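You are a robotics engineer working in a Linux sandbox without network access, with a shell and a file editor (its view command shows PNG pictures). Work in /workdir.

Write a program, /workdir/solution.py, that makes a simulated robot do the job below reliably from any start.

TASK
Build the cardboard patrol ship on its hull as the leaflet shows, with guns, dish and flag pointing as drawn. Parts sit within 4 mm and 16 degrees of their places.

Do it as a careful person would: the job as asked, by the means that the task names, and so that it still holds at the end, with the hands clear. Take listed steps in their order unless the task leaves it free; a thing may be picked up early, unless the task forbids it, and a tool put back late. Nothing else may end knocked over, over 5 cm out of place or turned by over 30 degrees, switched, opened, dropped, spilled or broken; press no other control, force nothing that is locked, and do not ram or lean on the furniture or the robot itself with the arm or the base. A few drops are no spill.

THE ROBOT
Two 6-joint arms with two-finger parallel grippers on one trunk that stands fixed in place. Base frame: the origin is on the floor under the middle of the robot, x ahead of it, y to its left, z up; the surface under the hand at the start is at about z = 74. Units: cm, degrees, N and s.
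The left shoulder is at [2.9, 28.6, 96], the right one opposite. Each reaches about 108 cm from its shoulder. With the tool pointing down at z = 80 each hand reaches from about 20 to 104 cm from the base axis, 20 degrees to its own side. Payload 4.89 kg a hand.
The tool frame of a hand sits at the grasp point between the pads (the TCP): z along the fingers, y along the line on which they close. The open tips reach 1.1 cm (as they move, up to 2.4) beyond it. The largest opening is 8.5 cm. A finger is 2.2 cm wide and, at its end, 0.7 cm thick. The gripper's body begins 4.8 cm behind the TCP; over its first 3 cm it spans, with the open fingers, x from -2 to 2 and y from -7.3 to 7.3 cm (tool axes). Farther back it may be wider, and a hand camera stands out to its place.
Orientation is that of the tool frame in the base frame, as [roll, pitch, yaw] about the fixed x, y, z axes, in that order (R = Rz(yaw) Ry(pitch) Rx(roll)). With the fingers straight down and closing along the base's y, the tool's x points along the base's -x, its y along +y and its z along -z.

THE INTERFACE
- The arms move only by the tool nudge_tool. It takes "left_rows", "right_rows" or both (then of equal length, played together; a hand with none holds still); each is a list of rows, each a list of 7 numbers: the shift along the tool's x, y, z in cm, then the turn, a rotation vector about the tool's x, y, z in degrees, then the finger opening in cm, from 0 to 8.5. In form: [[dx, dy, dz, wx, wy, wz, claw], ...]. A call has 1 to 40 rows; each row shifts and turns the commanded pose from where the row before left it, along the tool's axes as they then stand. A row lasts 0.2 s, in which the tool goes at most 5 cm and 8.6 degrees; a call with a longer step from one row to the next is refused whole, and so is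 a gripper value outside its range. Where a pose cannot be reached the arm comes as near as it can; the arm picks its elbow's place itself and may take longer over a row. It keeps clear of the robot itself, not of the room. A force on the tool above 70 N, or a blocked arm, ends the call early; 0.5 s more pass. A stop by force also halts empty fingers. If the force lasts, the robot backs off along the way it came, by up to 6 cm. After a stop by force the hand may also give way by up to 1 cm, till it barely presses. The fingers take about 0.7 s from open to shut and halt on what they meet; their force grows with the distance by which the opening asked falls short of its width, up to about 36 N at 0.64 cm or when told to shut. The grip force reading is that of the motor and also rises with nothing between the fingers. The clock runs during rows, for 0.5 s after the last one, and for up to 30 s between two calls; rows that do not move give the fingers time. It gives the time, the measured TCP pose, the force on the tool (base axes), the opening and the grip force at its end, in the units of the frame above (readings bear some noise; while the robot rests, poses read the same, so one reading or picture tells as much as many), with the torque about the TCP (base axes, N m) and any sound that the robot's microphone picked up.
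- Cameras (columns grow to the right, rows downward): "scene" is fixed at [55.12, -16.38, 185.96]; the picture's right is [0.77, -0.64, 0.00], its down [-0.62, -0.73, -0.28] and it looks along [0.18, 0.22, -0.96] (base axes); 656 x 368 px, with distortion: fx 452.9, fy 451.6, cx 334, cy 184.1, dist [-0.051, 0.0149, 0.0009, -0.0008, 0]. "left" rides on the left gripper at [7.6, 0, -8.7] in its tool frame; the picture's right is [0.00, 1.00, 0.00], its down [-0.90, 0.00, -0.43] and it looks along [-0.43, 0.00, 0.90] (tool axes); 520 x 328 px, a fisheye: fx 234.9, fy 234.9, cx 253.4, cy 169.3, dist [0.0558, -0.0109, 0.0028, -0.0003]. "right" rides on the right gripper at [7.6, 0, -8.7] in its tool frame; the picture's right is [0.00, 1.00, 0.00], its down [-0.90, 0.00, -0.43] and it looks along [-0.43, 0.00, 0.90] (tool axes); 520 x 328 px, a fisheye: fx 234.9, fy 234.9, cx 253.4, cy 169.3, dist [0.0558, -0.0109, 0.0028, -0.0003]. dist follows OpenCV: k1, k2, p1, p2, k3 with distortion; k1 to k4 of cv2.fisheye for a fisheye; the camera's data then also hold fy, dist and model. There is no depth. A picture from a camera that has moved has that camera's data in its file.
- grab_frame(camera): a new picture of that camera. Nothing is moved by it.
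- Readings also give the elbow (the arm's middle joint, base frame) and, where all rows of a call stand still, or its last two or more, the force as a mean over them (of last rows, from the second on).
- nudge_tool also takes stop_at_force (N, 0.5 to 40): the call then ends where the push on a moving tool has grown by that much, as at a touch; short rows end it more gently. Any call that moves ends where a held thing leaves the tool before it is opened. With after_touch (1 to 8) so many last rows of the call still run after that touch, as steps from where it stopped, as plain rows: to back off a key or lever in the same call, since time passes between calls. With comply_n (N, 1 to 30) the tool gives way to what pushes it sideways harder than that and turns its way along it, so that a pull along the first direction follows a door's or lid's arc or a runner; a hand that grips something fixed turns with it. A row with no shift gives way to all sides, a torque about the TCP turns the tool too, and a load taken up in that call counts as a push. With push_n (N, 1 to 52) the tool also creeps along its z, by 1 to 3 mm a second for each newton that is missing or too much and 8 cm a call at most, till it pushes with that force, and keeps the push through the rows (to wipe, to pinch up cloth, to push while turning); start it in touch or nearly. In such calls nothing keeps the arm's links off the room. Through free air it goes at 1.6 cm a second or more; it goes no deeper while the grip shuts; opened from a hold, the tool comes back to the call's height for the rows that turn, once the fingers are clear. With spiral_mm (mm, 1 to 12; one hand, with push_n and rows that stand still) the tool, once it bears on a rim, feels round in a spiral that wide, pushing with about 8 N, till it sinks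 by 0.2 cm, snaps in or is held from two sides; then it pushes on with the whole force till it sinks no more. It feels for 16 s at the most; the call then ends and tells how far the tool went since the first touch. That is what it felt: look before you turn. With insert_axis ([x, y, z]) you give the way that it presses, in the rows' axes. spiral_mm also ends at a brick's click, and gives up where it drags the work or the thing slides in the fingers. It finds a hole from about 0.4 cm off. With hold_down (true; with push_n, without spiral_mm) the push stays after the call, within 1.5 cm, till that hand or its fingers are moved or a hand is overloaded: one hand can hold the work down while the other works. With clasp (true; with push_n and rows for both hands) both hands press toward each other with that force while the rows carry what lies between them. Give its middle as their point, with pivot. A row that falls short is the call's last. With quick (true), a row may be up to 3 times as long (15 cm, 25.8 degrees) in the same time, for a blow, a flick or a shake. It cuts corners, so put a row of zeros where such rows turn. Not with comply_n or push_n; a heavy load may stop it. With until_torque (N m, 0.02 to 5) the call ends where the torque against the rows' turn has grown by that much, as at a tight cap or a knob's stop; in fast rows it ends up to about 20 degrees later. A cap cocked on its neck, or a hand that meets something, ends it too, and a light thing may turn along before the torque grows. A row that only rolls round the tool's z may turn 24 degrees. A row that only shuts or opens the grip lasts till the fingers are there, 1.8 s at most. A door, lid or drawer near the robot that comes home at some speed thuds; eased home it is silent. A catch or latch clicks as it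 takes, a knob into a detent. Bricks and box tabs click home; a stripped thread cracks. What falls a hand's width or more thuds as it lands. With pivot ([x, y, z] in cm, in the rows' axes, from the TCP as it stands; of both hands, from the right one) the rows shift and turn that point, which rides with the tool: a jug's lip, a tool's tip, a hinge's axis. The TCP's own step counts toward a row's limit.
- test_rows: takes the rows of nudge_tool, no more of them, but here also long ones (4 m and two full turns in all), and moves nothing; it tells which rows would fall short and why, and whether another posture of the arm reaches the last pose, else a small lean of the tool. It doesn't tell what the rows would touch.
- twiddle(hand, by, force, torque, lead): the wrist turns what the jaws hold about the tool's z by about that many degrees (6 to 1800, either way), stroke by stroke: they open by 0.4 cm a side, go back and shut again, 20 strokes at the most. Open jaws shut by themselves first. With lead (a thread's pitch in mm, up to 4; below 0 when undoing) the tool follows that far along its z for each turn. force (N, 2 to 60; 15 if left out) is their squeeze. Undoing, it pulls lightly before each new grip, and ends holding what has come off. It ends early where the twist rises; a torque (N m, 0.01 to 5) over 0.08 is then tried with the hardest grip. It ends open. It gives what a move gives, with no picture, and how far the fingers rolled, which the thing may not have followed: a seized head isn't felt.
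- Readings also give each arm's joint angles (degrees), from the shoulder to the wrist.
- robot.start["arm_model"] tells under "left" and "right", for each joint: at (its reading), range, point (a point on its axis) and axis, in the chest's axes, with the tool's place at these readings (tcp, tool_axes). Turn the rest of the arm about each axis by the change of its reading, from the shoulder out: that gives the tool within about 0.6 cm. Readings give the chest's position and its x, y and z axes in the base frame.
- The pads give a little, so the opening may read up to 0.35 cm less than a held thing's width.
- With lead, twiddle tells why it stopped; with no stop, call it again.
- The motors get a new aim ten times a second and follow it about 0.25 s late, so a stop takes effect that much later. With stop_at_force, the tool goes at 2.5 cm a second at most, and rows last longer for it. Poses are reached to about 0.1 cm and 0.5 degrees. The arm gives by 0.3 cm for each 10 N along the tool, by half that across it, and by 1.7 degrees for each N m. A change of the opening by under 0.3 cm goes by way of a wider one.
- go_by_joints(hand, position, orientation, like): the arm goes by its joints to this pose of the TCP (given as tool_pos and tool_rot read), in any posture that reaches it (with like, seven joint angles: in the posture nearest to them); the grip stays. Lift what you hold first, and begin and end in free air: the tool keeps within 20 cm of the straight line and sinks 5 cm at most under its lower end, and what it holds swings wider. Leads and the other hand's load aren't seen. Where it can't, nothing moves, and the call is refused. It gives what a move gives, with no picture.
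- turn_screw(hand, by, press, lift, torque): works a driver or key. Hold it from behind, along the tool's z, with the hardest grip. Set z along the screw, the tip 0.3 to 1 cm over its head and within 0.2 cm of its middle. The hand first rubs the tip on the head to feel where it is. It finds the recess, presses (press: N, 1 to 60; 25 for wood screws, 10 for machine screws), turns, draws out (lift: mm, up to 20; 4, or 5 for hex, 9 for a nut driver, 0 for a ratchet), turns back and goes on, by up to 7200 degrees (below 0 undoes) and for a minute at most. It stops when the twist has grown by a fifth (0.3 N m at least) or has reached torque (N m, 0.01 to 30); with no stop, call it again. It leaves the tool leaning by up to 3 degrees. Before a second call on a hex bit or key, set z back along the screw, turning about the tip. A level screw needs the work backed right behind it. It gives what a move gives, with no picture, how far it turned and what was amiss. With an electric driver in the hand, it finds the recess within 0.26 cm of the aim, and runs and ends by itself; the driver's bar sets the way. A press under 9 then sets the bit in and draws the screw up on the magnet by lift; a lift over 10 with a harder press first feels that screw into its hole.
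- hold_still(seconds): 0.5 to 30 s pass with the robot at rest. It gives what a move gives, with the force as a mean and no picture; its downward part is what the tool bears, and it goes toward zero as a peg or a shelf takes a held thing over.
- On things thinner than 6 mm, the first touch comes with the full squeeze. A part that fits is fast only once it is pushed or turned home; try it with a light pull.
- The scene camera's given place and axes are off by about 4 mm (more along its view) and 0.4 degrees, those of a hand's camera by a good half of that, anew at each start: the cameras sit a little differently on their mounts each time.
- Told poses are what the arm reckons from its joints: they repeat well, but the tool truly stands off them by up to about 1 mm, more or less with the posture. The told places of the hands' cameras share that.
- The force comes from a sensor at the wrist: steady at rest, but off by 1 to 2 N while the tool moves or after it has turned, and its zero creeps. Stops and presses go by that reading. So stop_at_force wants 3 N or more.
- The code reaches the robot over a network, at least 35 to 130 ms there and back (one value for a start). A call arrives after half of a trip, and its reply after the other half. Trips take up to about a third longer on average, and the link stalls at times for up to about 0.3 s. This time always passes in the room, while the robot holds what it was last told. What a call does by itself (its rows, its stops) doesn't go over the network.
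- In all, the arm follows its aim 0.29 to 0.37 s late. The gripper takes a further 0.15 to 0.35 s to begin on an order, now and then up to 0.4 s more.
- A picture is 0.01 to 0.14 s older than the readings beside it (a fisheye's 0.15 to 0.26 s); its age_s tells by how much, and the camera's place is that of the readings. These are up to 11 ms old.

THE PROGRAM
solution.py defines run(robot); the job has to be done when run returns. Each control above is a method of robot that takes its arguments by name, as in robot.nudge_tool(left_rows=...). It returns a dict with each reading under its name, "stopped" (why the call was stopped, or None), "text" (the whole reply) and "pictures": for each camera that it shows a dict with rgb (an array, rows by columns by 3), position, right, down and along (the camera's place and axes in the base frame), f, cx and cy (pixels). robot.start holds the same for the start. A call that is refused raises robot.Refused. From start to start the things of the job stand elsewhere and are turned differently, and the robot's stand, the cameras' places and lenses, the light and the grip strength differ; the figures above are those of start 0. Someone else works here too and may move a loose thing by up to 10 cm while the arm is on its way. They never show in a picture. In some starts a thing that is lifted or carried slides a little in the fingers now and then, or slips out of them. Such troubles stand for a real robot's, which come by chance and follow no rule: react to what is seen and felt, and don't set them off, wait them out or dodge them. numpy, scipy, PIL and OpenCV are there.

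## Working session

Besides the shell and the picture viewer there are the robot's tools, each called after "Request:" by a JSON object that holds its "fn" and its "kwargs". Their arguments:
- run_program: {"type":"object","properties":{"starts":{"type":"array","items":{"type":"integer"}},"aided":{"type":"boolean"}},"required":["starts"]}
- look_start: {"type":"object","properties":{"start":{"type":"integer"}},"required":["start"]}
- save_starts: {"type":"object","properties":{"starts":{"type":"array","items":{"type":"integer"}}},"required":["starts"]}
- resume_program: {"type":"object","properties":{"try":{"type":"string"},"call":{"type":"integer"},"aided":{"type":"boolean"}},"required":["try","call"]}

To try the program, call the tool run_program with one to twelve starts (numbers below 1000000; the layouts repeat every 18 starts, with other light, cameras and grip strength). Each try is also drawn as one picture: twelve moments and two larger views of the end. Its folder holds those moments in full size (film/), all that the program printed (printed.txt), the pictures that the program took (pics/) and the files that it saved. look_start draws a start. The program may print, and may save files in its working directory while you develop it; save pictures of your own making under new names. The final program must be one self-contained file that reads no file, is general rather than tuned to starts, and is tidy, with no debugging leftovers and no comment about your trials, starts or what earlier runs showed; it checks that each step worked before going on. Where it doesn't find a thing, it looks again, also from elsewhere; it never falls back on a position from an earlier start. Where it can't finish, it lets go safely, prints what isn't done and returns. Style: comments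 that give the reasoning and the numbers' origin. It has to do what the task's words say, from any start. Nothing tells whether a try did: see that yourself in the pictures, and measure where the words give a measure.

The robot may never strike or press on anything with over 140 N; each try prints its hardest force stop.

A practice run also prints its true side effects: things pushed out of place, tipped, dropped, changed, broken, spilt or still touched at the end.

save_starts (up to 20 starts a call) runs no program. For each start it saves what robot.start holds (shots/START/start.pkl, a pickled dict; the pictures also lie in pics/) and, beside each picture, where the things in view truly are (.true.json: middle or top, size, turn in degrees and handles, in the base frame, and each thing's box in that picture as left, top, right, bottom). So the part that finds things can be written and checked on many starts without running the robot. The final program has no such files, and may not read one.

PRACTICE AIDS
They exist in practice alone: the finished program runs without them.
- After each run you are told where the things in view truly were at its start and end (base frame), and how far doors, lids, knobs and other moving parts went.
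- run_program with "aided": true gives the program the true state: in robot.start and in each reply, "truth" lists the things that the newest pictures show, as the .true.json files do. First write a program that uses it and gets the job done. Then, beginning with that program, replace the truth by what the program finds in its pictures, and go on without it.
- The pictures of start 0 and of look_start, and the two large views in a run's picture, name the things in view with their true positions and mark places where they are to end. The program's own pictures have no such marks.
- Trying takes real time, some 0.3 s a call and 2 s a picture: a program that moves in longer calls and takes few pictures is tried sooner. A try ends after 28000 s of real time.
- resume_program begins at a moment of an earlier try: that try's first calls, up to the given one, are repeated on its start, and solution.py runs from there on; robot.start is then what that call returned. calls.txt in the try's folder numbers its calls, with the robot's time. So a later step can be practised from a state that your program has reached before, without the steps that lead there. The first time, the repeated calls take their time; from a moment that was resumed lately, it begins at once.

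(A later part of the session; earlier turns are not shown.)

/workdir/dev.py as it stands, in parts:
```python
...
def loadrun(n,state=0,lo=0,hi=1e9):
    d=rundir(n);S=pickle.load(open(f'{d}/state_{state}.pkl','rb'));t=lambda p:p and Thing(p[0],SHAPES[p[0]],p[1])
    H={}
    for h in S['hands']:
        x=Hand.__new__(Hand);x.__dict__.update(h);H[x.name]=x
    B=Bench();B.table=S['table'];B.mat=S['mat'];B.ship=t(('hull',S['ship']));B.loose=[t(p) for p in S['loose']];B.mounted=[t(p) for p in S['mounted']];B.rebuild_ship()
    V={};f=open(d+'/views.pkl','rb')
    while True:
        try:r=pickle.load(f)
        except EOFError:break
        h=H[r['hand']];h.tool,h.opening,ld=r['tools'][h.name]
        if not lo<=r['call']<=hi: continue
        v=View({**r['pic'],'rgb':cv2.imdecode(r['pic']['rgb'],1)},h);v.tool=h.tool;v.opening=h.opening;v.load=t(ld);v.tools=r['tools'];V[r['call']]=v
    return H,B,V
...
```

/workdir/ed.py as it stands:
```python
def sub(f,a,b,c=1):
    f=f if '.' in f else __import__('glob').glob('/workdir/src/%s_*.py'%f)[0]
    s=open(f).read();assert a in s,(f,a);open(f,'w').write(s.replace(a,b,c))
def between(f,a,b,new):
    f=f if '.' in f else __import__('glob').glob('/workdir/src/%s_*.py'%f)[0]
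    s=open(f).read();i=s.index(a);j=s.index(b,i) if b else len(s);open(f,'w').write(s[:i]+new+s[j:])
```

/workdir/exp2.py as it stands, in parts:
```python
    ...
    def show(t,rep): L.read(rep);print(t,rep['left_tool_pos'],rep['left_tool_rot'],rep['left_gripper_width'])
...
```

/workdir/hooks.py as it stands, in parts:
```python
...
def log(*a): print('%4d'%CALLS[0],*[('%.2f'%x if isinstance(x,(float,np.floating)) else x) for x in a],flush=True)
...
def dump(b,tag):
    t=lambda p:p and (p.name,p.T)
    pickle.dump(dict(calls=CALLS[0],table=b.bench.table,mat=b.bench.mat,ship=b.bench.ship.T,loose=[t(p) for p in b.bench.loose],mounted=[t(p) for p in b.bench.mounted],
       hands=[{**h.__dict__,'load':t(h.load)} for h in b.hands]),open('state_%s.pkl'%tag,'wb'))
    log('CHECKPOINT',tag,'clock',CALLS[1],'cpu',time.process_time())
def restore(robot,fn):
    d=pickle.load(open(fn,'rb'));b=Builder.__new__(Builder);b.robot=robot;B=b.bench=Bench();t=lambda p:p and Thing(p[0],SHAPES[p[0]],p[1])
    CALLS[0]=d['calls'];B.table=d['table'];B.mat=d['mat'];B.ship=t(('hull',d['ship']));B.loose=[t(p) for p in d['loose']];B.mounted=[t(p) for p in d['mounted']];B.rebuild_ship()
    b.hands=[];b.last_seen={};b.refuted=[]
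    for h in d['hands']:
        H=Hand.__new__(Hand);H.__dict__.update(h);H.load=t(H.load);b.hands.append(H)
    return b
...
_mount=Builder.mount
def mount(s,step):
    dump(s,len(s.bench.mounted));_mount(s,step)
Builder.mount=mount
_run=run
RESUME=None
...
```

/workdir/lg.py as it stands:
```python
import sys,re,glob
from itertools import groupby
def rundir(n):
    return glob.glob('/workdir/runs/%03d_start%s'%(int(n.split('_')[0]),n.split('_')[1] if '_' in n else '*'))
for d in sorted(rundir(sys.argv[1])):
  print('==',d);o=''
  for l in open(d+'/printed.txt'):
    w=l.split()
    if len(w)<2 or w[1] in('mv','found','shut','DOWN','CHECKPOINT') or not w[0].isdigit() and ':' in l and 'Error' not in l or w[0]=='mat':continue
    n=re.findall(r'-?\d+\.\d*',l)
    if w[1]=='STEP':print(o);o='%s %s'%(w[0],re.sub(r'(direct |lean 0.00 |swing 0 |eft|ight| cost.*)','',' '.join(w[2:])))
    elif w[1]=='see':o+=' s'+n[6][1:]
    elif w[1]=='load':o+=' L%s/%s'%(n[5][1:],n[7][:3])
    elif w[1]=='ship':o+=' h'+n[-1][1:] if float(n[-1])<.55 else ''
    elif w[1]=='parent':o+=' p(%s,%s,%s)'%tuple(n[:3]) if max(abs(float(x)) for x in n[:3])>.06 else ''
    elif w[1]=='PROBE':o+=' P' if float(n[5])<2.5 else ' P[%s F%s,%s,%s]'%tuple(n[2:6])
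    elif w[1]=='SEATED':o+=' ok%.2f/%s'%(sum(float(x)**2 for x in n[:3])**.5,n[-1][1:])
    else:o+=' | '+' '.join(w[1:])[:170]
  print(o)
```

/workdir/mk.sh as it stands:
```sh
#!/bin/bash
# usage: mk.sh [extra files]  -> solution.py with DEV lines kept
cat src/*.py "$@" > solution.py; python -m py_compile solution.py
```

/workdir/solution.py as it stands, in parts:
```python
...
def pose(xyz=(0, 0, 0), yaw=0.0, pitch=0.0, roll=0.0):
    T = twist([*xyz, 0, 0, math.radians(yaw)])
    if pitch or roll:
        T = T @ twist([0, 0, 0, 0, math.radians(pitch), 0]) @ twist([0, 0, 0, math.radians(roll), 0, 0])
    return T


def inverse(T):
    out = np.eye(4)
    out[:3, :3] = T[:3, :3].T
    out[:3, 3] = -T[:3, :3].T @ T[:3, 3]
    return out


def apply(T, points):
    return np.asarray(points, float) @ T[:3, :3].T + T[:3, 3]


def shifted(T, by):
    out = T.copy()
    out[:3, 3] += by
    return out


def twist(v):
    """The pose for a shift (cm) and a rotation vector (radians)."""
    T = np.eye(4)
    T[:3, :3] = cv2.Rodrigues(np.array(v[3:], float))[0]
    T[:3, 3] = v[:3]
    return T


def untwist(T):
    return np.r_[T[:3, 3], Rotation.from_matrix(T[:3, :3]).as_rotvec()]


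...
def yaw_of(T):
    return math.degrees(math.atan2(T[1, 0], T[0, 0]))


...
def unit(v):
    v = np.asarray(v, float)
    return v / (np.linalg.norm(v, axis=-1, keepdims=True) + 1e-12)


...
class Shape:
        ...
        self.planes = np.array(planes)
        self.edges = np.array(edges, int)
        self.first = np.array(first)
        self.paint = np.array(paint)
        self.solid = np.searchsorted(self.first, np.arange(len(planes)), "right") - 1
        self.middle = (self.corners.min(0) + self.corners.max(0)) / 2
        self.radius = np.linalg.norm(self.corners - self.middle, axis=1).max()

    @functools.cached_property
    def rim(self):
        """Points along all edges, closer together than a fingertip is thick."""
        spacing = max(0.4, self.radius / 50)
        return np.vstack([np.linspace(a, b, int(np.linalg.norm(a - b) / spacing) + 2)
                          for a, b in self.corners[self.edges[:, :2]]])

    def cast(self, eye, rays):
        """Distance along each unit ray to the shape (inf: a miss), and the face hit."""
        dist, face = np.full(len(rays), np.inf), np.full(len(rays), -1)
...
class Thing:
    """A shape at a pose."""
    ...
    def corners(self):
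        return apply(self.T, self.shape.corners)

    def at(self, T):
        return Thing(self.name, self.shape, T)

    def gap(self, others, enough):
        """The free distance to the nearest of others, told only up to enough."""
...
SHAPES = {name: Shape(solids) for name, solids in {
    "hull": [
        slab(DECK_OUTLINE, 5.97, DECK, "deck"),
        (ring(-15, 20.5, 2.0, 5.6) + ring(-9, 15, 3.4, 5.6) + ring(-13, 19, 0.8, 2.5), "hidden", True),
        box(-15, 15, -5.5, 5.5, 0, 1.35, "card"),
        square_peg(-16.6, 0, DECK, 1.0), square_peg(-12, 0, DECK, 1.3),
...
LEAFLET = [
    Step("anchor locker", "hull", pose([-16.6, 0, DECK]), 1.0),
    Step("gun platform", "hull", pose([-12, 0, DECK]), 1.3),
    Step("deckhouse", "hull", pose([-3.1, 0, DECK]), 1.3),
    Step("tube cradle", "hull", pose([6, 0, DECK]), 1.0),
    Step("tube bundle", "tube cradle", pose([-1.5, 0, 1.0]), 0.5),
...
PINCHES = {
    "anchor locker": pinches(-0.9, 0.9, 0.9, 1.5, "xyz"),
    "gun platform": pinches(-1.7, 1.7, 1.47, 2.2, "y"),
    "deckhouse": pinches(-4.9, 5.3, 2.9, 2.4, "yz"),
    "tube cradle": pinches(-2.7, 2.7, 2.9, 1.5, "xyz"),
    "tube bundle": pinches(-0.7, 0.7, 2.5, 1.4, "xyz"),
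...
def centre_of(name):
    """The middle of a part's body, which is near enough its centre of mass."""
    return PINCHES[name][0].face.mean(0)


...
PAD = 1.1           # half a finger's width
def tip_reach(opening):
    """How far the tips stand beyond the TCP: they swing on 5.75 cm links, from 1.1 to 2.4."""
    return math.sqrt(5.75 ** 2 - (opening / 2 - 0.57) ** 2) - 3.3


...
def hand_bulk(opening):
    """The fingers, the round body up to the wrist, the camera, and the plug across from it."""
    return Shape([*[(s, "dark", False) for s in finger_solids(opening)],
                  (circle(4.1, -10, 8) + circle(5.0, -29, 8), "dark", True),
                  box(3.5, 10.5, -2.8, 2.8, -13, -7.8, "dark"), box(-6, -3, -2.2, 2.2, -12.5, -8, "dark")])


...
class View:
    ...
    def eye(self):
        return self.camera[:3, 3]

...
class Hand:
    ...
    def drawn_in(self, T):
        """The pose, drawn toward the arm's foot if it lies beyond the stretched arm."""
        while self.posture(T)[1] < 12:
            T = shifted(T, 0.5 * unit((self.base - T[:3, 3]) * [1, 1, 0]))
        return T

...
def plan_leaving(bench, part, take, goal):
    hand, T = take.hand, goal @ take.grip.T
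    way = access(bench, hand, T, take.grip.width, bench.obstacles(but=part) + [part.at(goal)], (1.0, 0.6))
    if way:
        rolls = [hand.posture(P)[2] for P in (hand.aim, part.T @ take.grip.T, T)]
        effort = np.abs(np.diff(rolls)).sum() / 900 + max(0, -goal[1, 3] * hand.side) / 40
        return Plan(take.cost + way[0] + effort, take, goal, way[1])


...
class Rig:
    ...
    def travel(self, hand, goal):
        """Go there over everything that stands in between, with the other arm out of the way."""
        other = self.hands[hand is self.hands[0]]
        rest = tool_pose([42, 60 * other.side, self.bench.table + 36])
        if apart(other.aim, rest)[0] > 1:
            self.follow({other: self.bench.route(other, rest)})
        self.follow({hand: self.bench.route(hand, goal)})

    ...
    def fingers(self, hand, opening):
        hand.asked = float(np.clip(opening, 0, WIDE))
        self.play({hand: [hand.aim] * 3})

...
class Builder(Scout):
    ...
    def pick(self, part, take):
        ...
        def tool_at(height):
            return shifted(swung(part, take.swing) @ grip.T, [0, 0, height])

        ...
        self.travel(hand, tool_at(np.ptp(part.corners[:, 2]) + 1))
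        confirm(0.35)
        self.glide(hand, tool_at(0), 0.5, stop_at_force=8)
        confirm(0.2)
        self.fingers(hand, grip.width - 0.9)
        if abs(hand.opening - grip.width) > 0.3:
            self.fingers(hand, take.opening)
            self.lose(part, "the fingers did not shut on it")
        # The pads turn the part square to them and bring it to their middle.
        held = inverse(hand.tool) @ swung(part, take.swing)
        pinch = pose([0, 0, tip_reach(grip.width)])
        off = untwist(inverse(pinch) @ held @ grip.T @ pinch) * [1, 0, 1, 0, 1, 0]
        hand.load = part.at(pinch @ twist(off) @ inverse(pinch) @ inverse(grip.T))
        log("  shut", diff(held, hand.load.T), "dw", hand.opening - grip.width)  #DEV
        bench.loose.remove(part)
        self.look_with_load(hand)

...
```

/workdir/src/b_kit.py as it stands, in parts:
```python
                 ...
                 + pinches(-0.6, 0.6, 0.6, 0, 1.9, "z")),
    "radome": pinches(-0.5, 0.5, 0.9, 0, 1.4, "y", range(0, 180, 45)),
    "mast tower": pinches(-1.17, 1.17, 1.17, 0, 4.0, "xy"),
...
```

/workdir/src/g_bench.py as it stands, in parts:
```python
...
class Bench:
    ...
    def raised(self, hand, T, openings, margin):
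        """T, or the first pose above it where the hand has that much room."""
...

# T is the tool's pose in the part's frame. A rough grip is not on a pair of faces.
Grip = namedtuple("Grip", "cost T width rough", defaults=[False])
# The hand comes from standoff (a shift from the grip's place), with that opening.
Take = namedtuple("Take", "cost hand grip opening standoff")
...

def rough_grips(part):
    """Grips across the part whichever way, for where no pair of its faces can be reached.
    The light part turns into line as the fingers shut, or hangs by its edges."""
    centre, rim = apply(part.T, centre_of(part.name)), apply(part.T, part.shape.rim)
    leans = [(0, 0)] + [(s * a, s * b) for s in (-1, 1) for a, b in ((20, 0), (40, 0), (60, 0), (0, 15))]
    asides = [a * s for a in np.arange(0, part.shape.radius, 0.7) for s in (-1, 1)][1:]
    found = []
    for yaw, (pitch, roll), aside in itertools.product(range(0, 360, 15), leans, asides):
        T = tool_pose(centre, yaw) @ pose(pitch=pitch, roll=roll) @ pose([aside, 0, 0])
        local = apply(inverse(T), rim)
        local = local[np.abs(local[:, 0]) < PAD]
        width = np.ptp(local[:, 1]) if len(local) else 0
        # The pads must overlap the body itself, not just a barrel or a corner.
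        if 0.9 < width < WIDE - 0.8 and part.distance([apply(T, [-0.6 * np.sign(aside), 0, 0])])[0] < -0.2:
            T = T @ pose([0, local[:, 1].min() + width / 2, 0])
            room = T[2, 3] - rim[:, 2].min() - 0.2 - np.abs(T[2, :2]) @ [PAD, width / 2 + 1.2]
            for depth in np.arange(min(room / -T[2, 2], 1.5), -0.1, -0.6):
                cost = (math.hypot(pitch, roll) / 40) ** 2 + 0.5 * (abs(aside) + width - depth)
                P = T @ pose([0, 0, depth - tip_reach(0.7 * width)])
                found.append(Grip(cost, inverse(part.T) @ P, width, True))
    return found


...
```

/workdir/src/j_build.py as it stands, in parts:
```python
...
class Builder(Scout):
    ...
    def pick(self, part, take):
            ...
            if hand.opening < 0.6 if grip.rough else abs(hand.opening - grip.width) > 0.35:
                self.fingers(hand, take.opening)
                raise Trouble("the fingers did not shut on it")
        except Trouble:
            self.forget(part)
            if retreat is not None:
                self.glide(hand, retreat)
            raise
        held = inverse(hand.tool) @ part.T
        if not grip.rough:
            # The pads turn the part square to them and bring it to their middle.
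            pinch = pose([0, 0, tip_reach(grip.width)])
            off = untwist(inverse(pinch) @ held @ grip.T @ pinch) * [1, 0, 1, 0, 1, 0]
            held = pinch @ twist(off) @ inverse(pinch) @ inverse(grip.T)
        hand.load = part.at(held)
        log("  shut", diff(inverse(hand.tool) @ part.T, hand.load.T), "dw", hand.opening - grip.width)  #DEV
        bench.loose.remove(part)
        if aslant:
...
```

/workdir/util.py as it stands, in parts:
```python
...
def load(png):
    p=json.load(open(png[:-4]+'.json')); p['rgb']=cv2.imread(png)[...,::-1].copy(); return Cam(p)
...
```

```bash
        """From afar, some parts look much the same either way round."""
        if PERIOD[part.name] < 360:
            return False
        middle = pose(part.shape.middle)
        other = part.at(part.T @ middle @ pose(yaw=180) @ inverse(middle))
        others = [thing for thing in self.bench.things() if thing is not part]
        fit([(other, views)], others)
        log("  flip", support(part, views, others) - support(other, views, others))  #DEV
        return support(other, views, others) > support(part, views, others) - 0.02

    def look_with_load(self, hand):
        """A picture past the held part, in which it is also checked that the part has not slid."""
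        view, axes = self.look(hand), hand.tool[:3, :3]
        held = hand.load.at(hand.tool @ hand.load.T)

        def fitted(sinkings, leeway):
            tries = [held.at(shifted(held.T, -sunk * UP)) for sunk in sinkings]
            for attempt in tries:
                fit([(attempt, [view])], (), leeway, (3, 2, 1.2, 0.9), axes)
            return max(((support(attempt, [view]), attempt) for attempt in tries), key=lambda pair: pair[0])

        # It may sit as it did, have sunk, or have twisted. A freer fit always does a little
        # better, so it is believed only where it does so clearly.
        fits = [fitted([0], (0.005, 0.1, 0.005, 0.1, 0.1, 0.1)),
                fitted([0, 0.5, 1], (0.005, 0.1, 0.5, 0.1, 0.1, 0.1)),
                fitted([0, 0.5, 1], (0.5, 0.1, 0.5, 0.1, 15, 0.1))]
        case = np.argmax([score - 0.1 * k for k, (score, _) in enumerate(fits)])
        score, seen = fits[case]
        log("  load", case, *[x for s, p in fits for x in (s, ((p.middle - held.middle) @ axes), apart(p.T, held.T)[1])])  #DEV
        if score > 0.25:
            hand.load.T = inverse(hand.tool) @ seen.T
        if score < 0.25 or case == 2:
            raise Trouble("it has slid in the fingers")
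        view.covers.append(seen)
        return view

    def lay(self, plan):
        """Set the held part down on the table, and see how it has come to lie."""
        bench, hand = self.bench, plan.take.hand
        down = plan.goal @ inverse(hand.load.T)
        tips = apply(down, hand_bulk(round(hand.opening + 0.5, 1)).corners)[:, 2].min()
        down = shifted(down, max(0, bench.table + 0.1 - tips) * UP)
        self.travel(hand, shifted(down, 3 * UP))
        self.play({hand: hand.path(hand.aim, down, 0.15)}, stop_at_force=4)
        log("  LAID", (hand.tool - down)[:3, 3], hand.force)  #DEV
        part = self.let_go(hand, plan.opening).at(plan.goal)
        self.take_stock(part)

    def let_go(self, hand, opening):
        part, hand.load = hand.load.at(hand.tool @ hand.load.T), None
        self.last_seen[part.name] = part.middle
        self.fingers(hand, max(opening, hand.opening + 0.5))
        self.glide(hand, shifted(hand.aim, (part.height + 1.5) * UP))
        return part

    def take_stock(self, part):
        part = self.examine(part)
        if part:
            self.bench.loose.append(part)

    def empty_hands(self):
        """Set down what a hand still holds after some trouble."""
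        for hand in self.hands:
            if hand.load:
                self.fingers(hand, hand.asked)      # by now they have shut, if it has gone
                held = hand.load.at(hand.tool @ hand.load.T)
                take = Take(0, hand, Grip(0, inverse(hand.load.T), hand.opening + 1), None, None)
                spots = free_spots(self.bench, self.hands, held)
                for rest in sorted(rests(held.name), key=lambda rest: -rest[2, :3] @ held.T[2, :3]):
                    plan = plan_setting_down(self.bench, held, take, spots, rest)
                    if plan:
                        self.lay(plan)
                        break
                else:
                    raise Trouble("there is no place to set it down")

    def parent(self, step):
        return next((part for part in self.bench.on_ship() if part.name == step.parent), self.bench.ship)

    def sight_seat(self, hand, step, views):
        views.append(self.look_with_load(hand))
        self.follow_ship(views)
        parent = self.parent(step)
        if parent is not self.bench.ship and views[1:]:
            # Parts have some play on their pegs, and it adds up toward the masthead.
            was = parent.T  #DEV
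            fit([(parent, views)], [self.bench.ship], (0.05, 0.05, 0.05, 0.02, 0.02, 1), (1.5, 0.9))
            log("  parent", diff(was, parent.T), support(parent, views, [self.bench.ship]))  #DEV
        return parent.T @ step.seat

    def probe(self, hand, T, depth):
        """Lower the part just past the taper of its peg, toward the tool pose T.

        The arm gives, so a miss presses with 10 N at most. Gives None if the part went
        on freely, else the way to which it wants to go (zero: nothing tells).
        """
        above, below = (shifted(T, (depth + z) * UP) for z in (0.25, -0.4))
        for _ in range(2):
            self.glide(hand, above, 0.5)
            if np.linalg.norm((hand.tool - above)[:2, 3]) < 0.08:
                break
        force, moment = hand.force, hand.moment
        self.play({hand: hand.path(hand.aim, below, 0.15) + [below] * 2})
        force, moment = hand.force - force, hand.moment - moment
        log("  PROBE", (hand.tool - below)[:3, 3], "F", force, "M", moment)  #DEV
        if force[2] < 2.5:
            return None
        if hand.load.name == "tube bundle":
            # Its flat ends meet the slot's rim squarely; the torque tells which end does.
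            lever = np.cross(force, moment) / (force @ force) * [1, 1, 0]
            if np.linalg.norm(lever) > 1.2:
                along = (T @ hand.load.T)[:3, 1]
                return -along * np.sign(along @ lever)
        on_taper = hand.tool[2, 3] - below[2, 3] < 0.34 and np.hypot(*force[:2]) > 0.25 * force[2]
        return unit(force * [1, 1, 0]) * on_taper

    def insert(self, step, plan):
        """Bring the held part onto its pegs, let go, and look at how it sits."""
        bench, hand, views = self.bench, plan.take.hand, []
        seat = self.parent(step).T @ step.seat
        turn = pose(yaw=yaw_of(inverse(seat) @ plan.goal))

        def tool_at(height):
            return shifted(seat @ turn @ inverse(hand.load.T), height * UP)

        self.travel(hand, self.overhead(hand, tool_at(6), hand.opening))
        seat = self.sight_seat(hand, step, views)
        self.travel(hand, tool_at(step.depth + 1))
        # A peg's taper leads in from 0.18 cm off, so the tries are 0.2 cm apart.
        for x, y in ((0, 0), (0, 0), (0.2, 0), (-0.2, 0), (0, 0.2), (0, -0.2)):
            seat = self.sight_seat(hand, step, views)
            T = shifted(tool_at(0), apply(pose(yaw=yaw_and_lean(hand.aim)[0]), [x, y, 0]))
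            for _ in range(4):
                way = self.probe(hand, T, step.depth)
                if way is None or not way.any():
                    break
                T = shifted(T, 0.08 * way)
            if way is None:
                break
            self.glide(hand, tool_at(step.depth + 1))
            views = []
        else:
            raise Trouble("it does not go on")
        self.play({hand: hand.path(hand.aim, shifted(T, 0.05 * UP), 0.2)}, stop_at_force=6)
        log("  DOWN", (hand.tool - T)[:3, 3], hand.force)  #DEV
        home = hand.tool[2, 3] - T[2, 3] < 0.25
        part = self.let_go(hand, plan.opening).at(seat)
        views = [self.look(hand)]
        fit([(part, views)], bench.things(), (0.1, 0.1, 0.1, 1, 1, 5))
        log("  SEATED", diff(seat, part.T), support(part, views, bench.things()))  #DEV
        if home and apart(part.T, seat)[0] < 0.22 and support(part, views, bench.things()) > 0.45:
            bench.loose.append(part.at(seat))
        else:
            self.take_stock(part)

    def accept(self, number):
        """Count the step as done if a part has been seen to sit in its place."""
        bench, step = self.bench, LEAFLET[number]
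        seat = self.parent(step).T @ step.seat
        for part in [part for part in bench.loose if part.name == step.name]:
            shift, turn = misplacement(part, seat)
            if shift < 0.3 and turn < 10:       # the task allows 0.4 cm and 16 degrees
                bench.loose.remove(part)
                bench.mounted[number] = part.at(inverse(bench.ship.T) @ seat)
                bench.rebuild_ship()
                return True
        return False

    def find_missing(self, wanted):
        """Parts whose place is unknown are looked for at once, lest the hand meet them."""
        bench = self.bench
        for name in dict.fromkeys([wanted, *PINCHES]):
            due = sum(step.name == name for k, step in enumerate(LEAFLET) if k not in bench.mounted)
            known = sum(part.name == name for part in bench.loose)
            if known < due and self.unfound[name] < (3 if name == wanted and not known else 1):
                self.seek(name)
                self.unfound[name] += sum(part.name == name for part in bench.loose) <= known

    def advance(self, step):
        """Mount the part, or else make one move that brings that nearer."""
        bench, seat = self.bench, self.parent(step).T @ step.seat
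        parts = [part for part in bench.loose if part.name == step.name]
        if not parts:
            raise Trouble("it is nowhere to be seen")
        part = min(parts, key=lambda p: np.linalg.norm(p.middle - seat[:3, 3]))
        direct = plan_mounting(bench, self.hands, part, seat)
        plan = direct or plan_relay(bench, self.hands, part, seat)
        if not plan:
            part, plan = self.make_room(part)
        log("STEP", part.name, "direct" if direct else "RELAY", plan.take.hand.name, "lean", 180 - tilt_of(part.T @ plan.take.grip.T), "w", plan.take.grip.width, *([] if direct else ["%d>%d" % (tilt_of(part.T), tilt_of(plan.goal)), "rough" * plan.take.grip.rough, "aslant" * bool(plan.take.standoff[:2].any())]), "cost", plan.cost)  #DEV
        try:
            self.pick(part, plan.take)
            if direct:
                self.insert(step, plan)
            else:
                self.lay(plan)
        except Trouble:
            bench.failed.append(plan.take)
            raise

    def make_room(self, part):
        """The nearest neighbour of a hemmed-in part, and a plan to take that away."""
        bench = self.bench
        neighbours = [other for other in bench.loose if other is not part and part.gap([other], 8) < 8]
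        for other in sorted(neighbours, key=lambda other: part.gap([other], 8)):
            spots = [spot for spot in free_spots(bench, self.hands, other) if part.distance([spot])[0] > 14]
            plan = plan_removal(bench, self.hands, other, spots)
            if plan:
                return other, plan
        self.forget(part)
        self.unfound[part.name] += 1
        raise Trouble("no hand can get at it")

    def mount(self, number):
        """A part that falls on its back takes four rounds; there is room for three such falls."""
        step, self.bench.failed = LEAFLET[number], []
        for _ in range(14):
            try:
                self.empty_hands()
                self.find_missing(step.name)
                if self.accept(number):
                    return
                self.advance(step)
                if self.accept(number):
                    return
            except Trouble as trouble:
                print(f"{step.name}: {trouble}")
                log("TROUBLE", trouble)  #DEV
        raise Trouble(f"the {step.name} could not be mounted")


def run(robot):
    builder = Builder(robot)
    builder.survey()
    for number in range(len(LEAFLET)):
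        if number not in builder.bench.mounted:
            builder.mount(number)
    for hand in builder.hands:
        builder.park(hand)
E
sed -i 's/from collections import namedtuple/from collections import Counter, namedtuple/' src/a_geom.py
cat > t2.py <<'E'
from dev import *
for n in PINCHES:
    t=time.time();L=[rests_away(n,m) for m in range(4)]
    f=lambda T:','.join('%d'%x for x in (T[2,:3]*10).round())
    o=[]
    for r in rests(n)[1:]:
        m=next(((m+1,min(grips(n,upward(r),upward(x))[0].cost for x in L[m] if grips(n,upward(r),upward(x)))) for m in range(4) if any(grips(n,upward(r),upward(x)) for x in L[m])),None)
        o.append(f(r)+':'+('%d/%.0f'%m if m else 'NONE'))
    print(n,*o,'%.0fs'%(time.time()-t))
E
python t2.py
```

```text
anchor locker 0,10,0:1/8 -10,0,0:1/8 10,0,0:1/8 0,-10,0:1/8 0,0,-10:2/8 0s
gun platform 10,0,-2:1/9 0,10,-1:2/8 0,6,-8:3/3 0,-10,-1:2/8 -10,0,-2:1/9 6,0,-8:2/2 -6,0,-8:2/2 0,0,-10:2/6 0,-6,-8:3/3 0s
deckhouse 0,-10,0:2/10 0,10,0:2/10 -1,4,-9:2/8 1,-1,-10:2/8 -10,0,0:1/8 1s
tube cradle 0,-10,0:1/8 10,0,0:1/8 -10,0,0:1/8 0,0,-10:2/8 0,10,0:1/8 0s
tube bundle 0,10,0:1/8 0,-10,0:1/8 0s
helideck -10,0,0:1/8 0,10,0:1/8 0,-10,0:1/8 10,0,0:1/8 0,0,-10:2/8 0s
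hangar 0,10,0:2/8 9,0,-4:1/12 -10,0,0:1/8 5,0,-8:2/2 0,-10,0:2/8 -6,0,-8:2/3 0s
bridge 1,-4,-9:2/4 1,4,-9:2/4 0,-10,0:1/7 8,6,0:2/4 10,0,0:1/8 8,-6,0:2/4 -10,0,0:1/8 1,10,0:1/8 -7,0,-7:2/2 1s
small gun 0,10,0:2/10 -10,0,0:1/9 0,0,-10:2/9 0,-10,0:2/10 0s
main gun 0,0,-10:2/8 0,-10,0:2/8 -7,-7,0:2/2 -5,-5,-7:3/3 0,-8,-7:NONE -8,0,-7:2/2 -10,0,0:1/9 0,10,0:2/8 -7,7,0:2/2 -5,5,-7:3/3 0,8,-7:NONE 10,0,-2:1/9 0s
radome -4,-9,0:NONE 9,4,0:NONE 4,9,0:NONE -9,4,0:NONE 4,-9,0:NONE -9,-4,0:NONE -4,9,0:NONE 9,-4,0:NONE 0,0,-10:NONE 0s
mast tower 10,0,-1:1/8 0,10,-1:1/8 0,0,-10:2/7 -10,0,-1:1/8 0,-10,-1:1/8 0s
mast platform 0,10,0:1/9 10,0,0:1/8 7,0,-7:2/2 -10,0,0:1/8 0,-10,0:1/9 0,-6,-8:2/3 0,6,-8:2/3 -2,0,-10:2/6 0s
radar dish -4,9,0:NONE -10,0,0:1/8 -4,0,-9:2/5 -4,-9,0:NONE 10,0,0:1/9 0s
mast 0,10,0:1/8 -10,0,0:1/8 10,0,0:1/8 0,-10,0:1/8 0,0,-10:2/8 0s
red flag -9,0,3:1/6 0,10,0:NONE 10,0,0:NONE 0,-10,0:NONE 0,0,-10:2/10 0s
```

```bash
cd /workdir && python - <<'E'
from ed import *
sub('b','range(0, 180, 45)','np.arange(0, 180, 22.5)')
between('g',"# T is the tool's pose",'# The hand comes from','''# T is the tool's pose in the part's frame as the fingers begin to shut, held the same once
# they have turned the part into line. After a rough grip, that is only a guess.
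Grip = namedtuple("Grip", "cost T held width rough")
''')
between('g','@functools.cache\ndef grips','def rough_grips','''def pad_places(pinch, ups, floors, most_lean):
    """Yields (cost, tool pose) for ways to lay the pads on a pair of faces, with the tips
    above two planes: what the part lies on now, and where it goes."""
    axis, width, face = pinch
    middle = face.mean(0)
    # Heights are good to 0.1 cm: the tips keep 0.2 cm up, and more beside a tall part.
    lowest = floors + np.clip(0.16 * ((face @ ups.T).max(0) - floors), 0.2, 0.5)
    lowest += np.abs(ups @ axis) * (width / 2 + 1.2)
    for lean in range(-most_lean, most_lean + 1, 10):
        z = apply(twist([0, 0, 0, *axis * math.radians(lean)]), -ups[0])
        x = np.cross(axis, z)
        leans = np.degrees(np.arccos(np.clip(-ups @ z, -1, 1)))
        if leans.max() > most_lean + 3:
            continue
        u, v = (face - middle) @ x, (face - middle) @ z
        for aside, back in itertools.product(0.37 * np.arange(-6, 7), (0, 0.5, 1.2, 3, 6)):
            room = ups @ (middle + aside * x) - PAD * np.abs(ups @ x) - lowest
            depth = min((room / (-ups @ z)).min(), v.max() + 0.3) - back
            covered = (np.abs(u - aside) < PAD) & (v < depth) & (v > depth - 3.7)
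            area = 0.2 ** 2 * covered.sum()
            if area >= 0.5:
                T = pose(middle + aside * x + (depth - tip_reach(width)) * z)
                T[:3, :3] = np.c_[x, axis, z]
                off = math.hypot(u[covered].mean(), v[covered].mean()) + 0.3 * abs(aside) + min(back, 1.2)
                yield 1 / min(area, 2.5) + 0.8 * off + ((leans / 25) ** 2).sum() + 0.03 * width, T


@functools.cache
def grips(name, up, up_after, rim=0.0, most_lean=60):
    """The ways to pinch a part, best first. Where it goes, a rim that high may stand round it.

    A hand that leans one way to take a part and the other way to set it down turns it over
    by up to 100 degrees; the camera would meet the table beyond that.
    """
    shape, centre, found = SHAPES[name], centre_of(name), []
    part = Thing(name, shape, np.eye(4))
    for pinch in PINCHES[name]:
        # The fingers shut level. A part that lies canted between them rights itself.
        cant = pinch.axis @ up
        if abs(cant) > 0.62 or abs(pinch.axis @ up_after) > 0.2:
            continue
        ups = unit([up - cant * pinch.axis, up_after])
        canted = twist([*centre, *unit(np.cross(ups[0], up)) * math.asin(abs(cant))]) @ pose(-centre)
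        floors = np.array([centre @ ups[0] + ((shape.corners - centre) @ up).min(),
                           (shape.corners @ ups[1]).min() + rim])
        width = pinch.width + abs(cant) * np.ptp(pinch.face @ ups[0])
        body = hand_bulk(round(pinch.width + 0.5, 1))
        upper = body.corners[body.corners[:, 2] < -1]
        for cost, T in pad_places(pinch, ups, floors, most_lean):
            if Thing("hand", body, T).gap([part], 0.2) > 0.17:
                found += [Grip(cost + 4 * abs(cant), canted @ P, P, width, abs(cant) > 0.15)
                          for P in (T, T @ pose(yaw=180))
                          if ((apply(P, upper) @ ups.T).min(0) - floors).min() > 0.4]
    if not found and rim == 0:
        # Leaning pads overhang the smallest parts, which then have to sink the last 0.4 cm.
        return grips(name, up, up_after, -0.5, most_lean)
    return sorted(found, key=lambda grip: grip.cost)


''')
sub('g','''                P = T @ pose([0, 0, depth - tip_reach(0.7 * width)])
                found.append(Grip(cost, inverse(part.T) @ P, width, True))''','''                P = inverse(part.T) @ T @ pose([0, 0, depth - tip_reach(0.7 * width)])
                found.append(Grip(cost, P, P, width, True))''')
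sub('g','hand, T = take.hand, goal @ take.grip.T','hand, T = take.hand, goal @ take.grip.held')
between('j','        held = inverse(hand.tool) @ part.T\n','        log("  shut"','''        # The pads turn the part square to them and bring it to their middle.
        tips = pose([0, 0, tip_reach(grip.width)])
        off = untwist(inverse(hand.tool @ tips) @ tool_at(0) @ tips) * [1, 0, 1, 0, 1, 0]
        hand.load = part.at(tips @ twist(off) @ inverse(grip.held @ tips))
''')
sub('j','Grip(0, inverse(hand.load.T), hand.opening + 1)','Grip(0, inverse(hand.load.T), inverse(hand.load.T), hand.opening, True)')
# hooks
sub('hooks.py',"mounted=[t(p) for p in b.bench.mounted]","mounted=[t(p) for p in b.bench.mounted.values()],keys=list(b.bench.mounted)")
sub('hooks.py',"B.mounted=[t(p) for p in d['mounted']]","B.mounted=dict(zip(d.get('keys',range(20)),map(t,d['mounted'])))")
sub('dev.py',"B.mounted=[t(p) for p in S['mounted']]","B.mounted=dict(zip(S.get('keys',range(20)),map(t,S['mounted'])))")
sub('hooks.py',"b.refuted=[]","b.refuted=[];b.unfound=Counter()")
sub('hooks.py','''def mount(s,step):
    dump(s,len(s.bench.mounted));_mount(s,step)
''','''def mount(s,n):
    if n>=UNTIL or LEAFLET[n].parent not in ['hull']+[p.name for p in s.bench.mounted.values()]: return
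    dump(s,n)
    try:_mount(s,n)
    except Trouble as e: log('FAILED',e)
DROP=[];UNTIL=20;RNG=np.random.default_rng();OVER=0.5
_insert=Builder.insert
def insert(s,step,plan):
    # practice drop of my own: open the fingers somewhere on the way
    k=[i for i,x in enumerate(LEAFLET) if x is step][0]
    if k in DROP:
        DROP.remove(k);h=plan.take.hand;T=plan.goal@inverse(h.load.T);over=RNG.random()<OVER
        d=apply(pose(yaw=yaw_of(s.bench.ship.T)),[RNG.uniform(-6,6),RNG.uniform(-4.5,4.5) if over else RNG.choice([-1,1])*RNG.uniform(5,12),RNG.uniform(2,6) if over else 6])
        T=s.bench.raised(h,h.drawn_in(shifted(T,d)@pose(pitch=RNG.normal()*8,roll=RNG.normal()*5)),[h.opening+1],1.5);s.travel(h,T);a=h.asked;ld=h.load;h.load=None
        log('PRACTICEDROP',apply(inverse(s.bench.ship.T),T[:3,3]));s.fingers(h,a+1.6);h.load=ld;s.fingers(h,a)
    _insert(s,step,plan)
Builder.insert=insert
''')
sub('lg.py',"elif w[1]=='load':o+=' L%s/%s'%(n[5][1:],n[7][:3])","""elif w[1]=='load':o+=' L'+n[0][1:] if w[2]=='0' else ' L%s[%s]'%(w[2],' '.join(n[:1]+n[5:]))
    elif w[1]=='flip':o+=' f'+n[0] if float(n[0])<.06 else ''
    elif w[1]=='LAID':o+=' laid'+n[2]""")
sub('lg.py',"'mv','found',","'mv','found','cal','extra',")
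sub('lg.py',"' '.join(w[1:])[:170]","re.sub(r'np.float64|array|TROUBLE |[(),]','',' '.join(w[1:]))[:150]")
sub('lg.py',"if w[1]=='STEP':print(o);","if w[1]=='STEP':show(o);")
sub('lg.py',"\n  print(o)","\n  show(o);print('  end',last)")
sub('lg.py',"    w=l.split()\n","    w=l.split()\n    if 'CHECKPOINT' in l:last=l.strip()\n")
sub('lg.py',"for d in sorted","""def show(o):
  plain=re.fullmatch(r'\\d+ [a-z ]+ (lean \\S+ )?w \\S+( [sL]\\.[5-9]\\d)+ P ok0\\.(0\\d|1[0-5])/\\.[5-9]\\d',o)
  if o and (len(sys.argv)>2 or not plain):print(o)
for d in sorted""")
E
python t2.py | grep -E "NONE|dish|flag|rado|main"; echo "DROP=list(range(9,20));OVER=0.5" > cfg.py; ./mk.sh hooks.py cfg.py; echo "RESUME='/workdir/runs/012_start3/state_9.pkl'" >> solution.py; grep "CHECKPOINT 9 " runs/012_start3/printed.txt
```

```text
main gun 0,0,-10:2/8 0,-10,0:2/8 -7,-7,0:2/2 -5,-5,-7:2/5 0,-8,-7:3/4 -8,0,-7:2/2 -10,0,0:1/9 0,10,0:2/8 -7,7,0:2/2 -5,5,-7:2/5 0,8,-7:3/4 10,0,-2:1/9 0s
radome -4,-9,0:1/8 9,4,0:1/8 4,9,0:1/8 -9,4,0:1/8 4,-9,0:1/8 -9,-4,0:1/8 -4,9,0:1/8 9,-4,0:1/8 0,0,-10:2/8 0s
radar dish -4,9,0:1/9 -10,0,0:1/8 -4,0,-9:2/5 -4,-9,0:1/9 10,0,0:1/9 0s
red flag -9,0,3:1/6 0,10,0:1/9 10,0,0:1/9 0,-10,0:1/9 0,0,-10:2/8 0s
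 265 CHECKPOINT 9 clock 449.40 cpu 46.15
```

Request:
{"fn": "resume_program", "kwargs": {"try": "012_start3", "call": 265}}

```text
start 3: the program ran to its end; ended at 542 s after 35 calls; force stops 0; side effects: none; picture: runs/013_start3/film.png
truly, at the start (base frame, cm): model hull middle [61.8, 0.9, 77.6], turned -91.0 degrees; deckhouse middle [77.8, 28.9, 75.8], turned -156.0 degrees; bridge middle [83.0, 4.7, 75.9], turned 5.0 degrees; mast tower middle [79.9, 19.3, 77.1], turned 53.0 degrees; mast platform middle [47.9, -23.9, 75.0], turned 91.0 degrees; mast middle [94.2, -27.5, 76.1], turned 140.0 degrees; radar dish middle [81.3, -20.8, 75.6], turned 142.0 degrees; red flag middle [80.4, -25.1, 76.2], turned -76.0 degrees; radome middle [71.4, -20.7, 75.1], turned -80.0 degrees; gun platform middle [51.4, 9.0, 75.6], turned 145.0 degrees; main gun middle [44.3, 23.8, 74.9], turned 82.0 degrees; anchor locker middle [50.6, -35.1, 74.7], turned 61.0 degrees; tube cradle middle [79.7, 12.8, 74.7], turned -90.0 degrees; tube bundle middle [73.5, 0.9, 74.7], turned 27.0 degrees; tube bundle middle [73.4, -7.9, 74.7], turned -154.0 degrees; hangar middle [73.0, 8.2, 75.8], turned 1.0 degrees
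truly, at the end (base frame, cm): model hull middle [61.8, 0.9, 77.6], turned -91.0 degrees; deckhouse middle [61.9, 4.0, 81.8], turned -91.0 degrees; bridge middle [61.8, 2.0, 84.3], turned -91.0 degrees; mast tower middle [79.9, 19.3, 77.1], turned 53.0 degrees; mast platform middle [47.9, -23.9, 75.0], turned 91.0 degrees; mast middle [94.2, -27.5, 76.1], turned 140.0 degrees; radar dish middle [81.3, -20.8, 75.6], turned 142.0 degrees; red flag middle [80.4, -25.1, 76.2], turned -76.0 degrees; radome middle [71.4, -20.7, 75.1], turned -80.0 degrees; gun platform middle [62.0, 12.9, 81.6], turned 89.0 degrees; main gun middle [44.3, 23.8, 74.9], turned 82.0 degrees; anchor locker middle [62.1, 17.5, 80.7], turned 90.0 degrees; tube cradle middle [61.7, -5.1, 80.7], turned -91.0 degrees; tube bundle middle [61.7, -6.6, 81.7], turned 89.0 degrees; tube bundle middle [61.7, -3.6, 81.7], turned -91.0 degrees; hangar middle [61.5, -11.1, 81.8], turned -91.0 degrees
```

```bash
cd /workdir && grep -v '^$' runs/013_start3/printed.txt | grep -v " mv " | cut -c1-220 | tail -40
```

```text
 265 CHECKPOINT 9 clock 0.00 cpu 0.76
 265 STEP small gun direct left lean 0.16 w 1.40 cost 1.50
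 268   see [0.18 0.13 0.00|0.0 0.0 -0.7] 0.67 0.67 74.01
 270   see [-0.00 -0.00 0.04|0.0 -0.0 -0.6] 0.76 0.76 74.05
 270   flip 0.48
 272   see [-0.00 0.00 -0.02|0.0 0.0 0.4] 0.72 0.72 74.03
 273   shut [-0.00 -0.03 -0.00|0.0 -0.0 -0.4] dw 0.01
 274 PRACTICEDROP [-11.73   0.24  16.58]
small gun: it has slipped out of the fingers
 276 TROUBLE it has slipped out of the fingers
 288   ship [-0.06 -0.05 0.04|-0.0 -0.0 0.2] [61.81  0.92 74.03] 0.71
 288 SEEK small gun 0.73 [68.8  6.9 74.8] 0; 0.72 [68.8  6.9 74.8] 0; 0.72 [68.8  6.9 74.8] 1;
 300   ship [0.01 -0.00 0.03|-0.0 -0.0 -0.1] [61.81  0.91 74.06] 0.70
 300 EXAM small gun [68.76  6.83 74.79] [-0.01 -0.01  1.  ] like 0.68 flat 0.68 odd 0.00 ev 224.81 (np.float64(151.0), array([-0., -1., -0.]))
Traceback (most recent call last):
  File "solution.py", line 2075, in run
    try: _run(robot)
         ~~~~^^^^^^^
  File "solution.py", line 2009, in run
    builder.mount(number)
    ~~~~~~~~~~~~~^^^^^^^^
  File "solution.py", line 2053, in mount
    try:_mount(s,n)
        ~~~~~~^^^^^
  File "solution.py", line 1995, in mount
    self.advance(step)
    ~~~~~~~~~~~~^^^^^^
  File "solution.py", line 1962, in advance
    log("STEP", part.name, "direct" if direct else "RELAY", plan.take.hand.name, "lean", 180 - tilt_of(part.T @ plan.take.grip.T), "w", plan.take.grip.width, *([] if direct else ["%d>%d" % (tilt_of(part.T), tilt_of(plan.
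                                                                                                                                                                                                                            
TypeError: can't multiply sequence by non-int of type 'numpy.bool'
```

```bash
cd /workdir && sed -i 's/"rough" \* plan.take.grip.rough/"rough" * bool(plan.take.grip.rough)/' src/j_build.py && cat > rs.sh <<'E'
#!/bin/bash
# usage: rs.sh RUNDIR STATE 'cfg'  -> solution.py that resumes there
echo "$3;RESUME='/workdir/runs/$1/state_$2.pkl'" > cfg.py; ./mk.sh hooks.py cfg.py; grep "CHECKPOINT $2 " runs/$1/printed.txt
E
chmod +x rs.sh; ./rs.sh 012_start3 9 "DROP=list(range(9,20))"; tail -2 runs/013_start3/calls.txt
```

```text
 265 CHECKPOINT 9 clock 449.40 cpu 46.15
299 541.4 s nudge_tool
300 541.5 s grab_frame
```

Request:
{"fn": "resume_program", "kwargs": {"try": "012_start3", "call": 265}}

```text
start 3: the program ran to its end; ended at 2547 s after 706 calls; force stops 0; side effects: none; picture: runs/014_start3/film.png
truly, at the start (base frame, cm): model hull middle [61.8, 0.9, 77.6], turned -91.0 degrees; deckhouse middle [77.8, 28.9, 75.8], turned -156.0 degrees; bridge middle [83.0, 4.7, 75.9], turned 5.0 degrees; mast tower middle [79.9, 19.3, 77.1], turned 53.0 degrees; mast platform middle [47.9, -23.9, 75.0], turned 91.0 degrees; mast middle [94.2, -27.5, 76.1], turned 140.0 degrees; radar dish middle [81.3, -20.8, 75.6], turned 142.0 degrees; red flag middle [80.4, -25.1, 76.2], turned -76.0 degrees; radome middle [71.4, -20.7, 75.1], turned -80.0 degrees; gun platform middle [51.4, 9.0, 75.6], turned 145.0 degrees; main gun middle [44.3, 23.8, 74.9], turned 82.0 degrees; anchor locker middle [50.6, -35.1, 74.7], turned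 61.0 degrees; tube cradle middle [79.7, 12.8, 74.7], turned -90.0 degrees; tube bundle middle [73.5, 0.9, 74.7], turned 27.0 degrees; tube bundle middle [73.4, -7.9, 74.7], turned -154.0 degrees; hangar middle [73.0, 8.2, 75.8], turned 1.0 degrees
truly, at the end (base frame, cm): model hull middle [61.8, 0.9, 77.6], turned -91.0 degrees; deckhouse middle [61.9, 4.0, 81.8], turned -91.0 degrees; bridge middle [61.8, 2.1, 84.3], turned -91.0 degrees; mast tower middle [59.5, 3.0, 88.1], turned 4.0 degrees; mast platform middle [47.9, -23.9, 75.0], turned 91.0 degrees; mast middle [94.2, -27.5, 76.1], turned 140.0 degrees; radar dish middle [81.3, -20.8, 75.6], turned 142.0 degrees; red flag middle [80.4, -25.1, 76.2], turned -76.0 degrees; radome middle [61.8, 3.6, 86.1], turned -176.0 degrees; gun platform middle [62.0, 12.9, 81.6], turned 89.0 degrees; main gun middle [62.0, 15.1, 83.1], turned -91.0 degrees; anchor locker middle [62.1, 17.5, 80.7], turned 90.0 degrees; tube cradle middle [61.7, -5.1, 80.7], turned -91.0 degrees; tube bundle middle [61.7, -6.6, 81.7], turned 89.0 degrees; tube bundle middle [61.7, -3.6, 81.7], turned -91.0 degrees; hangar middle [61.5, -11.1, 81.8], turned -91.0 degrees
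truly, parts that move: pizza box right front ear turns from 90 (shut) to 0 (open) degrees: -0 at the start, -0 to -0 on the way, -0 at the end
```

```bash
cd /workdir; python lg.py 14; grep -A30 Traceback runs/014_start3/printed.txt | grep -v '^$'| tail -8 | cut -c1-200
```

```text
== /workdir/runs/014_start3
265 small gun l lean 0.16 w 1.40 s.66 s.75 s.72 | PRACTICEDROP [-3.06 11.1 17.01] | it has slipped out of the fingers | SEEK small gun 0.70 [73.2 4.9 74.8] 0; 0.69 [73.2 4.9 74.8] 1; 0.58 [73.2 4.9 74.8] 90; | EXAM small gun [73.23 4.92 74.79] [-0.01 0. 1. ] like 0.70 flat 0.70 odd 0.00 ev 299.76 176.0 [-0. -1. 0.]
317 small gun r lean 0.23 w 1.40 s.70 s.68 s.67 | PRACTICEDROP [-4.48 -2.63 15.93] | it has slipped out of the fingers | SEEK small gun 0.59 [53.8 6.3 74.8] 179; 0.59 [53.8 6.3 74.8] 179; 0.59 [53.8 6.3 74.8] 179; | EXAM small gun [53.76 6.28 74.78] [ 0.01 -0. -1. ] like 0.60 flat 0.59 odd 0.00 ev 194.89 139.0 [ 0.2 -0.  1. ]
353 small gun RELAY l lean 60.00 w 1.40 179>89 s.59 s.59 s.59 laid0.11 | EXAM small gun [48.95 5.47 75.94] [-1. -0. 0.01] like 0.65 flat 0.64 odd 0.00 ev 290.19 118.0 [-1.  -0.1 0.1]
376 small gun RELAY l lean 30.00 w 1.40 89>0 s.76 s.80 laid0.03 | EXAM small gun [48.98 6.62 74.81] [-0.03 -0. 1. ] like 0.68 flat 0.68 odd 0.00 ev 308.68 189.0 [0. 1. 0.]
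416 small gun r lean 0.15 w 1.40 s.85 s.67 s.73 | PRACTICEDROP [12.21 2.03 16. ] | it has slipped out of the fingers | SEEK small gun 0.70 [ 63.3 -12.9 83.4] 0; 0.70 [ 63.3 -12.9 83.4] 0; 0.68 [ 63.3 -12.9 83.4] 2; | EXAM small gun [ 63.3 -12.87 83.36] [-0.01 -0. 1. ] like 0.70 flat 0.70 odd 0.00 ev 349.20 204.0 [-0. -1. 0.]
451 small gun r lean 0.15 w 1.40 s.84 s.67 s.71 | PRACTICEDROP [16.8 4.84 17.28] | it has slipped out of the fingers | SEEK small gun 0.68 [ 66.8 -17.2 74.7] 0; 0.68 [ 66.8 -17.2 74.7] 0; 0.68 [ 66.8 -17.2 74.7] 0; | EXAM small gun [ 66.78 -17.2 74.75] [-0.01 -0. 1. ] like 0.67 flat 0.67 odd 0.00 ev 170.62 118.0 [ 0. 0. -1.]
485 radome RELAY r lean 0.04 w 1.80 0>0 s.88 s.78 s.62 laid0.03 | EXAM radome [ 49.01 -14.54 75.1 ] [-0. -0. 1.] like 0.66 flat 0.66 odd 0.00 ev 140.28 24.0 [ 0. 0. -1.] | no hand can get at it | SEEK small gun 0.65 [ 66.8 -17.2 74.7] 0; 0.64 [ 66.8 -17.2 74.7] 0; 0.64 [ 66.8 -17.2 74.7] 0; | EXAM small gun [ 66.79 -17.24 74.76] [-0.04 0. 1. ] like 0.68 flat 0.67 odd 0.00 ev 171.98 115.0 [-0. -0. -1.] | no hand can get at it | SEEK small gun 0.66 [ 66.8 -17.2 74.8] 0; 0.66 [ 66.8 -17.2 74.7] 0; 0.66 [ 66.8 -17.2 74.8] 1; | EXAM small gun [ 66.78 -17.23 74.76] [-0.03 0. 1. ] like 0.68 flat 0.68 odd 0.00 ev 177.47 129.0 [-0. -0. -1.] | no hand can get at it | it is nowhere to be seen | it is nowhere to be seen | it is nowhere to be seen | it is nowhere to be seen | it is nowhere to be seen | it is nowhere to be seen | it is nowhere to be seen | it is nowhere to be seen | it is nowhere to be seen | FAILED the small gun could not be mounted
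557 radome r w 1.80 s.60 s.77 s.72 | PRACTICEDROP [-1.17 6.2 19.56] | it has slipped out of the fingers | SEEK radome 0.77 [74.8 6.6 75.1] 0; 0.77 [74.8 6.6 75.1] 0; 0.77 [74.8 6.6 75.1] 0; | EXAM radome [74.78 6.56 75.17] [-0. -0.01 1. ] like 0.76 flat 0.76 odd 0.00 ev 171.18 47.0 [ 0. -0. -1.]
609 main gun l lean 0.15 w 2.50 s.73 s.69 s.75 | PRACTICEDROP [-13. 0.41 15.77] | it has slipped out of the fingers | SEEK main gun 0.67 [67.5 19.9 75.3] 89; 0.66 [67.5 19.9 75.3] 89; 0.66 [67.5 19.9 75.3] 89; | EXAM main gun [67.43 19.9 75.33] [-0.02 1. 0.01] like 0.68 flat 0.68 odd 0.00 ev 441.18 195.0 [0.1 0.5 0.9]
643 main gun RELAY l w 1.90 89>89 s.78 s.73 s.71 laid0.1 | EXAM main gun [75.9 7.1 75.32] [-0.01 1. 0.01] like 0.66 flat 0.66 odd 0.00 ev 496.07 190.0 [-0.7 0.7 0. ]
666 main gun RELAY l lean 40.00 w 1.90 89>89 s.71 s.66 laid0.05 | EXAM main gun [77.21 -2.65 77.45] [-1. 0. 0.] like 0.61 flat 0.61 odd 0.00 ev 366.41 145.0 [-0.7 0.7 -0. ]
690 main gun RELAY r lean 30.00 w 2.50 89>0 s.69 s.67 s.63 laid-0.03 | EXAM main gun [78.11 -4.42 74.98] [-0.01 -0. 1. ] like 0.69 flat 0.68 odd 0.00 ev 564.42 196.0 [ 0. -0. 1.]
732 mast tower l lean 0.15 w 2.34 s.70 s.60 s.64 | PRACTICEDROP [-1.07 -2.05 17.77] | it has slipped out of the fingers | SEEK mast tower 0.00 [63.8 5.9 82.3] 77; 0.00 [58.2 -9.3 74.5] 33; 0.00 [57.6 -8.1 73.5] 0; | SEEK mast tower 0.18 [69.7 49.6 77.2] 0; 0.09 [56.6 51.8 77.1] 179; -0.06 [61.9 44.5 74.9] 94; | SEEK mast tower 0.00 [66.5 -5. 72.7] 171; 0.00 [66.7 -3.9 72.8] 167; 0.00 [66.7 -6. 74.6] 90; | SEEK mast tower -0.04 [68.5 4. 74.8] 94; -0.05 [ 67.1 -16.3 74.8] 94; -0.05 [68.4 -0.8 74.7] 94; | it is nowhere to be seen | SEEK mast tower 0.16 [80.1 46.3 74.8] 94; 0.16 [82.1 47.4 77. ] 0; 0.13 [82. 44.9 77. ] 0; | SEEK mast tower 0.00 [60. 10.1 79.6] 30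; 0.00 [60.1 10.7 79.8] 27; 0.00 [59.9 10.4 79.8] 28; | SEEK mast tower -0.04 [ 64.2 -16.3 74.7] 86; -0.05 [ 67.1 -15.1 72.4] 172; -0.06 [68.4 -0.7 74.8] 94; | it is nowhere to be seen | SEEK mast tower 0.14 [67.1 52.1 77. ] 0; 0.09 [56.6 51.9 77.1] 179; -0.09 [67.3 17.9 76.9] 0; | SEEK mast tower 0.00 [59.9 10.2 79.8] 34; 0.00 [59.8 9.2 79.9] 52; 0.00 [63. 6.6 81.9] 52; | SEEK mast tower -0.05 [ 67.6 -16.4 72.5] 172; -0.05 [ 67.5 -16.5 72.5] 174; -0.07 [ 65.8 -17.8 75.5] 95; | it is nowhere to be seen | it is nowhere to be seen | it is nowhere to be seen | it is nowhere to be seen | it is nowhere to be seen | it is nowhere to be seen | it is nowhere to be seen | it is nowhere to be seen | it is nowhere to be seen | it is nowhere to be seen | it is nowhere to be seen | FAILED the mast tower could not be mounted
  end 732 CHECKPOINT 15 clock 1980.10 cpu 658.58
```

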